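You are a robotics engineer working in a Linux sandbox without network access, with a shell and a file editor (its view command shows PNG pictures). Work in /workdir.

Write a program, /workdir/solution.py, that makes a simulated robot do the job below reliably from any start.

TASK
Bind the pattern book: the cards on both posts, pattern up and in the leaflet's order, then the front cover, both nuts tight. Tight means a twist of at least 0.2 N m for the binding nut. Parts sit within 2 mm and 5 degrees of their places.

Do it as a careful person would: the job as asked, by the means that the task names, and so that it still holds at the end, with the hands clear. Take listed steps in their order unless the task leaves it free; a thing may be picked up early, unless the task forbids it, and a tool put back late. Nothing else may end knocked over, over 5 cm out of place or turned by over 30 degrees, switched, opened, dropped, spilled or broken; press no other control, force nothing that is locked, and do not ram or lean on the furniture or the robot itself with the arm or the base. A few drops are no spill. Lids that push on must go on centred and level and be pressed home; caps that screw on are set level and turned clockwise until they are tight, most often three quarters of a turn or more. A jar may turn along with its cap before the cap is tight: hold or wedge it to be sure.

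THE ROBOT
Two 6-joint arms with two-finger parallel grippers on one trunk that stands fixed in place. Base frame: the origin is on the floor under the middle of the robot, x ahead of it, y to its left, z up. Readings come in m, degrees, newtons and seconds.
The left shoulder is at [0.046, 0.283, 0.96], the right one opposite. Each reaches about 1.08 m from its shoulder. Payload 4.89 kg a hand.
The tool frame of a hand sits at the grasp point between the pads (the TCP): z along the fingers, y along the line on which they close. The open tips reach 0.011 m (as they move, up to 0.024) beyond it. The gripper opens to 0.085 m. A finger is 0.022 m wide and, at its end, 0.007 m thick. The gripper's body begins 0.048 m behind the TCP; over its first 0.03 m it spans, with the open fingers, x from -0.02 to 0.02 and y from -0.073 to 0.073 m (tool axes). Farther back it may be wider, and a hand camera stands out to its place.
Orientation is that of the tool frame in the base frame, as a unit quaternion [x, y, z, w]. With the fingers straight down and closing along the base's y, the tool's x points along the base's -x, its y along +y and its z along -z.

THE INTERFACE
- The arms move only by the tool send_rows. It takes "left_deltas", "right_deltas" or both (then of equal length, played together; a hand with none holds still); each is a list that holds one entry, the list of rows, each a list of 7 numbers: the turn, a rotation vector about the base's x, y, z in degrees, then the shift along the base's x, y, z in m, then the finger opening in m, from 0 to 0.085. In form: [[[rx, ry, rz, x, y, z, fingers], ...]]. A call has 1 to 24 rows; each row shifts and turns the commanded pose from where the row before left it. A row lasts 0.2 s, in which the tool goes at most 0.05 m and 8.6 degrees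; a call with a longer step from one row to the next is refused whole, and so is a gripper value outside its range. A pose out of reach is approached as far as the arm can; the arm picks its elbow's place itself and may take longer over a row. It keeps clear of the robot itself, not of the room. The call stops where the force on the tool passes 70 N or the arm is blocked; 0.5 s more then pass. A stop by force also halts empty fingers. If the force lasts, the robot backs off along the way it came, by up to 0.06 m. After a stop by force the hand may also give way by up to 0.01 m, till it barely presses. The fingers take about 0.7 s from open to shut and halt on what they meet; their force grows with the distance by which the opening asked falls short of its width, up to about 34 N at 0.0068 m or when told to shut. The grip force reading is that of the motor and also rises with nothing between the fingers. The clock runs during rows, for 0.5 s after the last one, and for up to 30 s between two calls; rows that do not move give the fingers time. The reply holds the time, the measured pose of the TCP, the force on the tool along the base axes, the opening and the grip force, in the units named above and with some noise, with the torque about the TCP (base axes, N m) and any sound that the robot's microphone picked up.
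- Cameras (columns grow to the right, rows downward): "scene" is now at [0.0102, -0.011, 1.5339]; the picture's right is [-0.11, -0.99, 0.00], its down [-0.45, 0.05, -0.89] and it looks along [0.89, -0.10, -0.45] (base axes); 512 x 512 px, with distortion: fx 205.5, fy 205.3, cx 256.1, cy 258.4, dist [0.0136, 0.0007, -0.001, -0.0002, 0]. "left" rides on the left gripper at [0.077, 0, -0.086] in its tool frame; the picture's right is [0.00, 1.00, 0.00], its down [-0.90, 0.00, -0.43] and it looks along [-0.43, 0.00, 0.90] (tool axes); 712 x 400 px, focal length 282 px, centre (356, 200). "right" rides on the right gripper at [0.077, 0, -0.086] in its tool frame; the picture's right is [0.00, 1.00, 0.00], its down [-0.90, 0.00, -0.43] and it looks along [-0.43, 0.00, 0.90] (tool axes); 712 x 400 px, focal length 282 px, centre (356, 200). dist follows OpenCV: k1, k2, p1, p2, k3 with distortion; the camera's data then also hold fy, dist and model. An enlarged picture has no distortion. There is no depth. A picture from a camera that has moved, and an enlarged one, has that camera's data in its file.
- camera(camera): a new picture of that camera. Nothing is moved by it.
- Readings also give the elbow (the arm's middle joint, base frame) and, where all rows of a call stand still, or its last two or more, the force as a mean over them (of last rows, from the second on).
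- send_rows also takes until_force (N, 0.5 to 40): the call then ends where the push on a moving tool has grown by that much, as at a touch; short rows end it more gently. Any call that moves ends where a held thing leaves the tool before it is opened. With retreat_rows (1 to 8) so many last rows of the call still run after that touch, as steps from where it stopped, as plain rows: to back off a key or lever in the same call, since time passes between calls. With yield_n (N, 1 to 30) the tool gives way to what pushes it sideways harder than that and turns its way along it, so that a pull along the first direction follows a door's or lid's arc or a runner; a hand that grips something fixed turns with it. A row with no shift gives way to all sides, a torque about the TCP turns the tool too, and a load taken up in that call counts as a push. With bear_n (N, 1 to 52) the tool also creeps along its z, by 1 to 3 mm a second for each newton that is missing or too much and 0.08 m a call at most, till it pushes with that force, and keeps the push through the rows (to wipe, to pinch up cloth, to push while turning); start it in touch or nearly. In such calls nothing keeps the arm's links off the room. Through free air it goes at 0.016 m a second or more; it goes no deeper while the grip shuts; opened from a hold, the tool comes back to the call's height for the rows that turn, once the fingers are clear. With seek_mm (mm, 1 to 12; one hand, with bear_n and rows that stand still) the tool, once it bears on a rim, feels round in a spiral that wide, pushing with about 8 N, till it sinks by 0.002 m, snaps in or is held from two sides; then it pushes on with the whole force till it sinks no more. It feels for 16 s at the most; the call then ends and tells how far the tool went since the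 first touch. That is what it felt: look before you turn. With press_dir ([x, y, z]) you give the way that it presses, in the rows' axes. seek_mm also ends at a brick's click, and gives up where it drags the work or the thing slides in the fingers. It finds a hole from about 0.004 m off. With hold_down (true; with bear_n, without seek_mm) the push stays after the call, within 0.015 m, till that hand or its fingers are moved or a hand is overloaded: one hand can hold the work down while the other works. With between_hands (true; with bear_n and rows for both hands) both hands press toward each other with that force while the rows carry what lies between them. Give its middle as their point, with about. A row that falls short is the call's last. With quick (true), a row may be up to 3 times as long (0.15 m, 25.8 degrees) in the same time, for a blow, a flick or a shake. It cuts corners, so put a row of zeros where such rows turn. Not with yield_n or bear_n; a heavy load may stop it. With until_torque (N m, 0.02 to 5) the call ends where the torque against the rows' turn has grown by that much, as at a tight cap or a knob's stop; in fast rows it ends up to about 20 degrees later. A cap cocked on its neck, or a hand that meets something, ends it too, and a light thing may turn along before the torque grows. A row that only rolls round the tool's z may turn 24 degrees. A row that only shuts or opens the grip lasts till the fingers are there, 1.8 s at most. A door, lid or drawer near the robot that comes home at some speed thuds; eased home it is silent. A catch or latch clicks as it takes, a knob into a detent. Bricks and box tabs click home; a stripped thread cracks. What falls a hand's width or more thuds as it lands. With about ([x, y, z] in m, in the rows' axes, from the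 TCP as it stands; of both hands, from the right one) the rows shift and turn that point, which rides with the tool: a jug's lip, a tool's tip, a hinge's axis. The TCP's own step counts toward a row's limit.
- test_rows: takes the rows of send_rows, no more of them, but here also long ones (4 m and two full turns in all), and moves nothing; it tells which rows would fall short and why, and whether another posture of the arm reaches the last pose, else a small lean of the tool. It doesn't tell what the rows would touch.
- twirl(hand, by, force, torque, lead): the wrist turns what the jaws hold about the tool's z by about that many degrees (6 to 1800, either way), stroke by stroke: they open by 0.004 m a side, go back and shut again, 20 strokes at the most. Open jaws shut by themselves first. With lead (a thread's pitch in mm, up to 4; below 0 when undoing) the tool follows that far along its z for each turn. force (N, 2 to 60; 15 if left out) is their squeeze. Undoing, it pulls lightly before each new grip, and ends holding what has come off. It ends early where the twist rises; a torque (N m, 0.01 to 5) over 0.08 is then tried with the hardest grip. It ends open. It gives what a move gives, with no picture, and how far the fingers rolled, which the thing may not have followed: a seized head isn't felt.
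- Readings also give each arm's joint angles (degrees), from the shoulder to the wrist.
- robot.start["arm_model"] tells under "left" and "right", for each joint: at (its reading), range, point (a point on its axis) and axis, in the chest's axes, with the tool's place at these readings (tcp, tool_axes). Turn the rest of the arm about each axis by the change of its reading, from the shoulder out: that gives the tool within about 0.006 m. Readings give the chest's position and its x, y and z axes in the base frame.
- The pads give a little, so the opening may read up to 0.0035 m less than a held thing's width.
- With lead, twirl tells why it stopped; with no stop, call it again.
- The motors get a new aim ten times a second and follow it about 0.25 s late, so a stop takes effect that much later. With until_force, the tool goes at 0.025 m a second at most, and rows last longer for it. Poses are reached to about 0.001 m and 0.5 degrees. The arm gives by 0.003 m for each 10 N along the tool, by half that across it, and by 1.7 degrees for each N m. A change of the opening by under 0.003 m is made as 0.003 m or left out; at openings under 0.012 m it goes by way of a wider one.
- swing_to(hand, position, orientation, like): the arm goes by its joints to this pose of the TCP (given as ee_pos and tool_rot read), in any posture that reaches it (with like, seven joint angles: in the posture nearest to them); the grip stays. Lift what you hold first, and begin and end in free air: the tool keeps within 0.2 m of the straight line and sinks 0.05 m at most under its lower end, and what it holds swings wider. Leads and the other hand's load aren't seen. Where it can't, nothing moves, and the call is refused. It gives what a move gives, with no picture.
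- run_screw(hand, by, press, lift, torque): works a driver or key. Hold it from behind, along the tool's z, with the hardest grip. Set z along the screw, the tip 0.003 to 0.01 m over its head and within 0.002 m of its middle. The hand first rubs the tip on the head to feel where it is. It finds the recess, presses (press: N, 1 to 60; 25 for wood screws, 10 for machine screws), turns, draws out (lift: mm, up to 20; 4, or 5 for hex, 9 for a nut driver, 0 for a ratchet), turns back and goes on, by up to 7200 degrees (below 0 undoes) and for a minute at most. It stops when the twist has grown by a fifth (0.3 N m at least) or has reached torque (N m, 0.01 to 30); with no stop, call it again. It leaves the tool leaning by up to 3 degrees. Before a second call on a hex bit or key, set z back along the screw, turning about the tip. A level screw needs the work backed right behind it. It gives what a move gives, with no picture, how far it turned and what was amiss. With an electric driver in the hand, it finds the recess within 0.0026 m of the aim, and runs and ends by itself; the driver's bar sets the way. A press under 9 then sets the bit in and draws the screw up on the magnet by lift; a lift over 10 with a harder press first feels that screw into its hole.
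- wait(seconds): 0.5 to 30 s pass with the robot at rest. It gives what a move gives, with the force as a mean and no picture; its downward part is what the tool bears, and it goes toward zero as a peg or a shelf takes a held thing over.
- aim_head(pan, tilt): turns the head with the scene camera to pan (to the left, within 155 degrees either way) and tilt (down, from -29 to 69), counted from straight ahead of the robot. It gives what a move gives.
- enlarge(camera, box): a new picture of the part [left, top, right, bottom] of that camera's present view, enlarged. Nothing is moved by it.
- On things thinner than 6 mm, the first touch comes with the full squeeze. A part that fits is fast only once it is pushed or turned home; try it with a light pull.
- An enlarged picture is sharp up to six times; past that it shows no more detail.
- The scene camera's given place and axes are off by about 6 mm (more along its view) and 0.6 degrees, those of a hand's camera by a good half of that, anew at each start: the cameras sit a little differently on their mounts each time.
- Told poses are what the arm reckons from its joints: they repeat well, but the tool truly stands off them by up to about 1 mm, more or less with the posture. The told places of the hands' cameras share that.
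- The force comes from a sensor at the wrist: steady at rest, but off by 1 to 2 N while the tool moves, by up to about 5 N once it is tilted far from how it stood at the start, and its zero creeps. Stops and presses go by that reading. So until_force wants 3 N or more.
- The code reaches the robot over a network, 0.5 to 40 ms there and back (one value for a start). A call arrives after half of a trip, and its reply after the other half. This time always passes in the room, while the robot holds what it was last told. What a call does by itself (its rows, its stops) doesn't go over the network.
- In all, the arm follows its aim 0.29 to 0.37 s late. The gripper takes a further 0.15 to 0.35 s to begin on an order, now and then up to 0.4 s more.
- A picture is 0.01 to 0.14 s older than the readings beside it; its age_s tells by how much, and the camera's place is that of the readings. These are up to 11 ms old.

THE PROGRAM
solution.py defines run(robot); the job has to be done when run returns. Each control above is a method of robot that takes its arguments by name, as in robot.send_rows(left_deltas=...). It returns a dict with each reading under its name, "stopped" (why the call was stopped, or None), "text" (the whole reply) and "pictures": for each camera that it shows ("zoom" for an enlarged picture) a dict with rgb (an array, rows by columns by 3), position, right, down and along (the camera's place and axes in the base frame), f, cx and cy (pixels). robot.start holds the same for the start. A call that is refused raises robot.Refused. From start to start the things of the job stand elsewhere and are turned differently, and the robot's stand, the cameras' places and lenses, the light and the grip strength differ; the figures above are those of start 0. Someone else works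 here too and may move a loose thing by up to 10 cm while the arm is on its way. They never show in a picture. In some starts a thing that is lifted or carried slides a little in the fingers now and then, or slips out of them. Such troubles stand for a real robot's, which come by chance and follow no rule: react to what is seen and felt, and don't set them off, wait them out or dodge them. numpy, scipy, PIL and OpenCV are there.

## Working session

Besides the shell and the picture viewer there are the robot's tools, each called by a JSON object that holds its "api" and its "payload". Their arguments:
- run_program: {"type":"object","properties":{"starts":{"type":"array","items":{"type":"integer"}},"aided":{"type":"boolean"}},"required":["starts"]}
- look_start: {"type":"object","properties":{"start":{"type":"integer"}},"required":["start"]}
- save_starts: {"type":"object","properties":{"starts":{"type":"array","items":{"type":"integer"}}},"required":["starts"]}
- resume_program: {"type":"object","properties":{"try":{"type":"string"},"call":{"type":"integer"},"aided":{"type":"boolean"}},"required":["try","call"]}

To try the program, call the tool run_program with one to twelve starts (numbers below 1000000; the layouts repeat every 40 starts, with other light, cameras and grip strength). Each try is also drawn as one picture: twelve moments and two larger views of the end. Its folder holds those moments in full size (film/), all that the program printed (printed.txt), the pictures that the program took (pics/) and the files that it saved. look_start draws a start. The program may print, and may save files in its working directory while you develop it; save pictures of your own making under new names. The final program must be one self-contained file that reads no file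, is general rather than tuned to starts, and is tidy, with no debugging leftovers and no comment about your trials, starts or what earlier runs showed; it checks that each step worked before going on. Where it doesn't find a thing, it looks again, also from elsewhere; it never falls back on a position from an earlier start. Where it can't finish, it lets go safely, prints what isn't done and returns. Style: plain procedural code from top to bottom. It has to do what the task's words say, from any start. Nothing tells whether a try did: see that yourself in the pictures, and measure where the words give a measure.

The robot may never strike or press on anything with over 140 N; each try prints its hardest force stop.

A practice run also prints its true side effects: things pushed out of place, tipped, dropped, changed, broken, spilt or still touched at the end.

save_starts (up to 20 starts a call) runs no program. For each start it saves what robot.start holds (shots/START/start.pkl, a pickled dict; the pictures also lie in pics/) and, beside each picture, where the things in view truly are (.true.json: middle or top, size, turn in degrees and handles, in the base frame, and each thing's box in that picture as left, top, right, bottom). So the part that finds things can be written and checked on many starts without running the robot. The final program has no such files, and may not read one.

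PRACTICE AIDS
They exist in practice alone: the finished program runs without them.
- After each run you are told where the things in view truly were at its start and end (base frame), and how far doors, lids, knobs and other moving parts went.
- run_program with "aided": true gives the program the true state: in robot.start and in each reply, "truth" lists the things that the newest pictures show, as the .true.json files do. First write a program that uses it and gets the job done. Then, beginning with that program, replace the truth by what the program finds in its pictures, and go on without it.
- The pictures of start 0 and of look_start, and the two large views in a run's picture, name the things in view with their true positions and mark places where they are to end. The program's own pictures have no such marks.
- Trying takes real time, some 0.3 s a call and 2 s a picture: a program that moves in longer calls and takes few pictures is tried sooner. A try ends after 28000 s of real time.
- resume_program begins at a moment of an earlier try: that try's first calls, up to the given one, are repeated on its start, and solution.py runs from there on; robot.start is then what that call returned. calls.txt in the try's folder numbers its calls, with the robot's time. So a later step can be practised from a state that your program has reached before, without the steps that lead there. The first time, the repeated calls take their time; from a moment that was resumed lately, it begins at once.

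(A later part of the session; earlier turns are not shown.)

View /tmp/s.png

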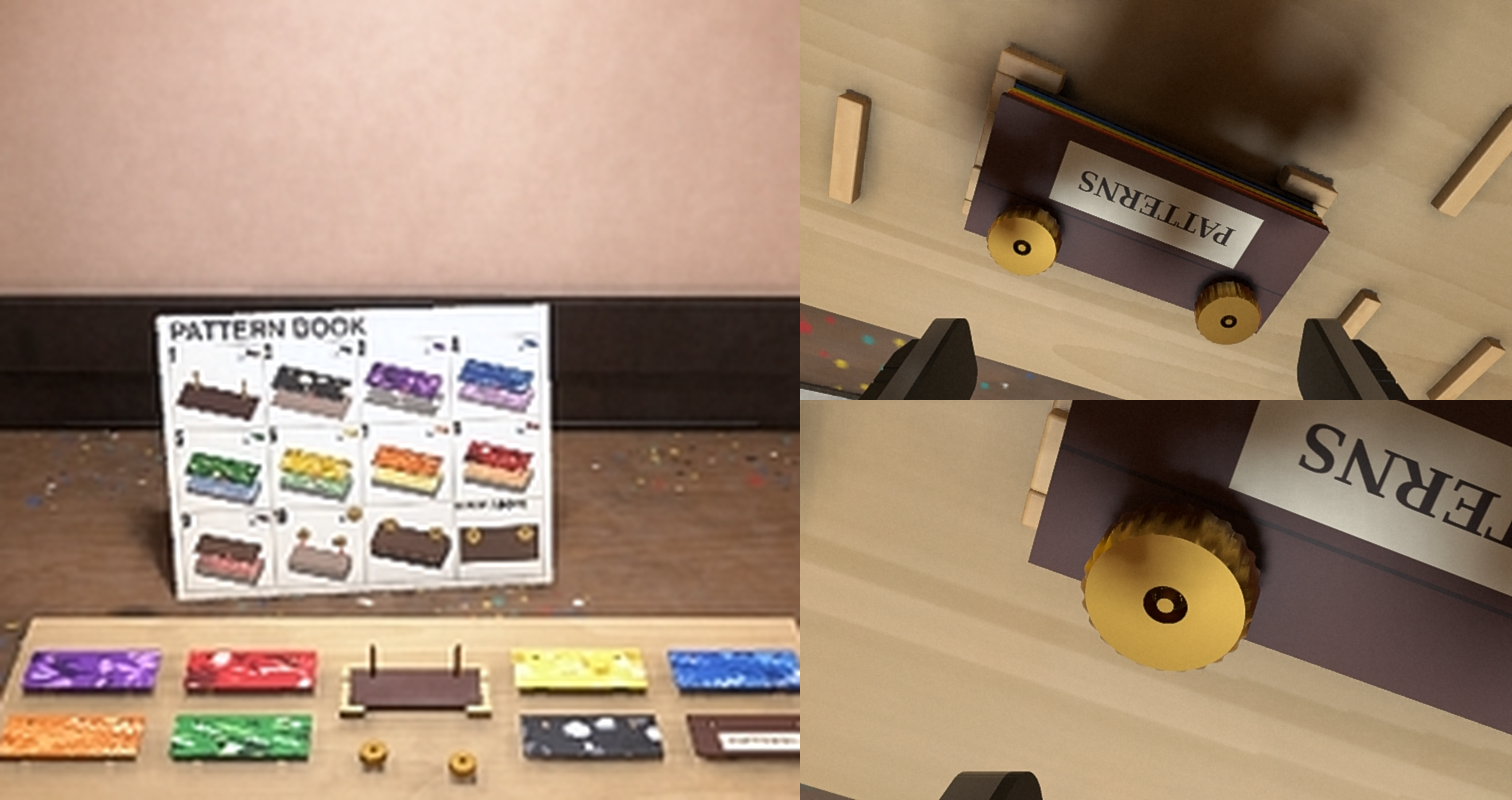

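```bash
cd /workdir && cmp solution.py final_v4.py && echo "identical to tested build" && python3 -c "import ast;ast.parse(open('solution.py').read());print('parses')" && wc -l solution.py && grep -nE "open\(|pickle|truth|imwrite|imread|np\.load|np\.save" solution.py || echo "no file access / truth use"
```

```text
identical to tested build
parses
1422 solution.py
no file access / truth use
```

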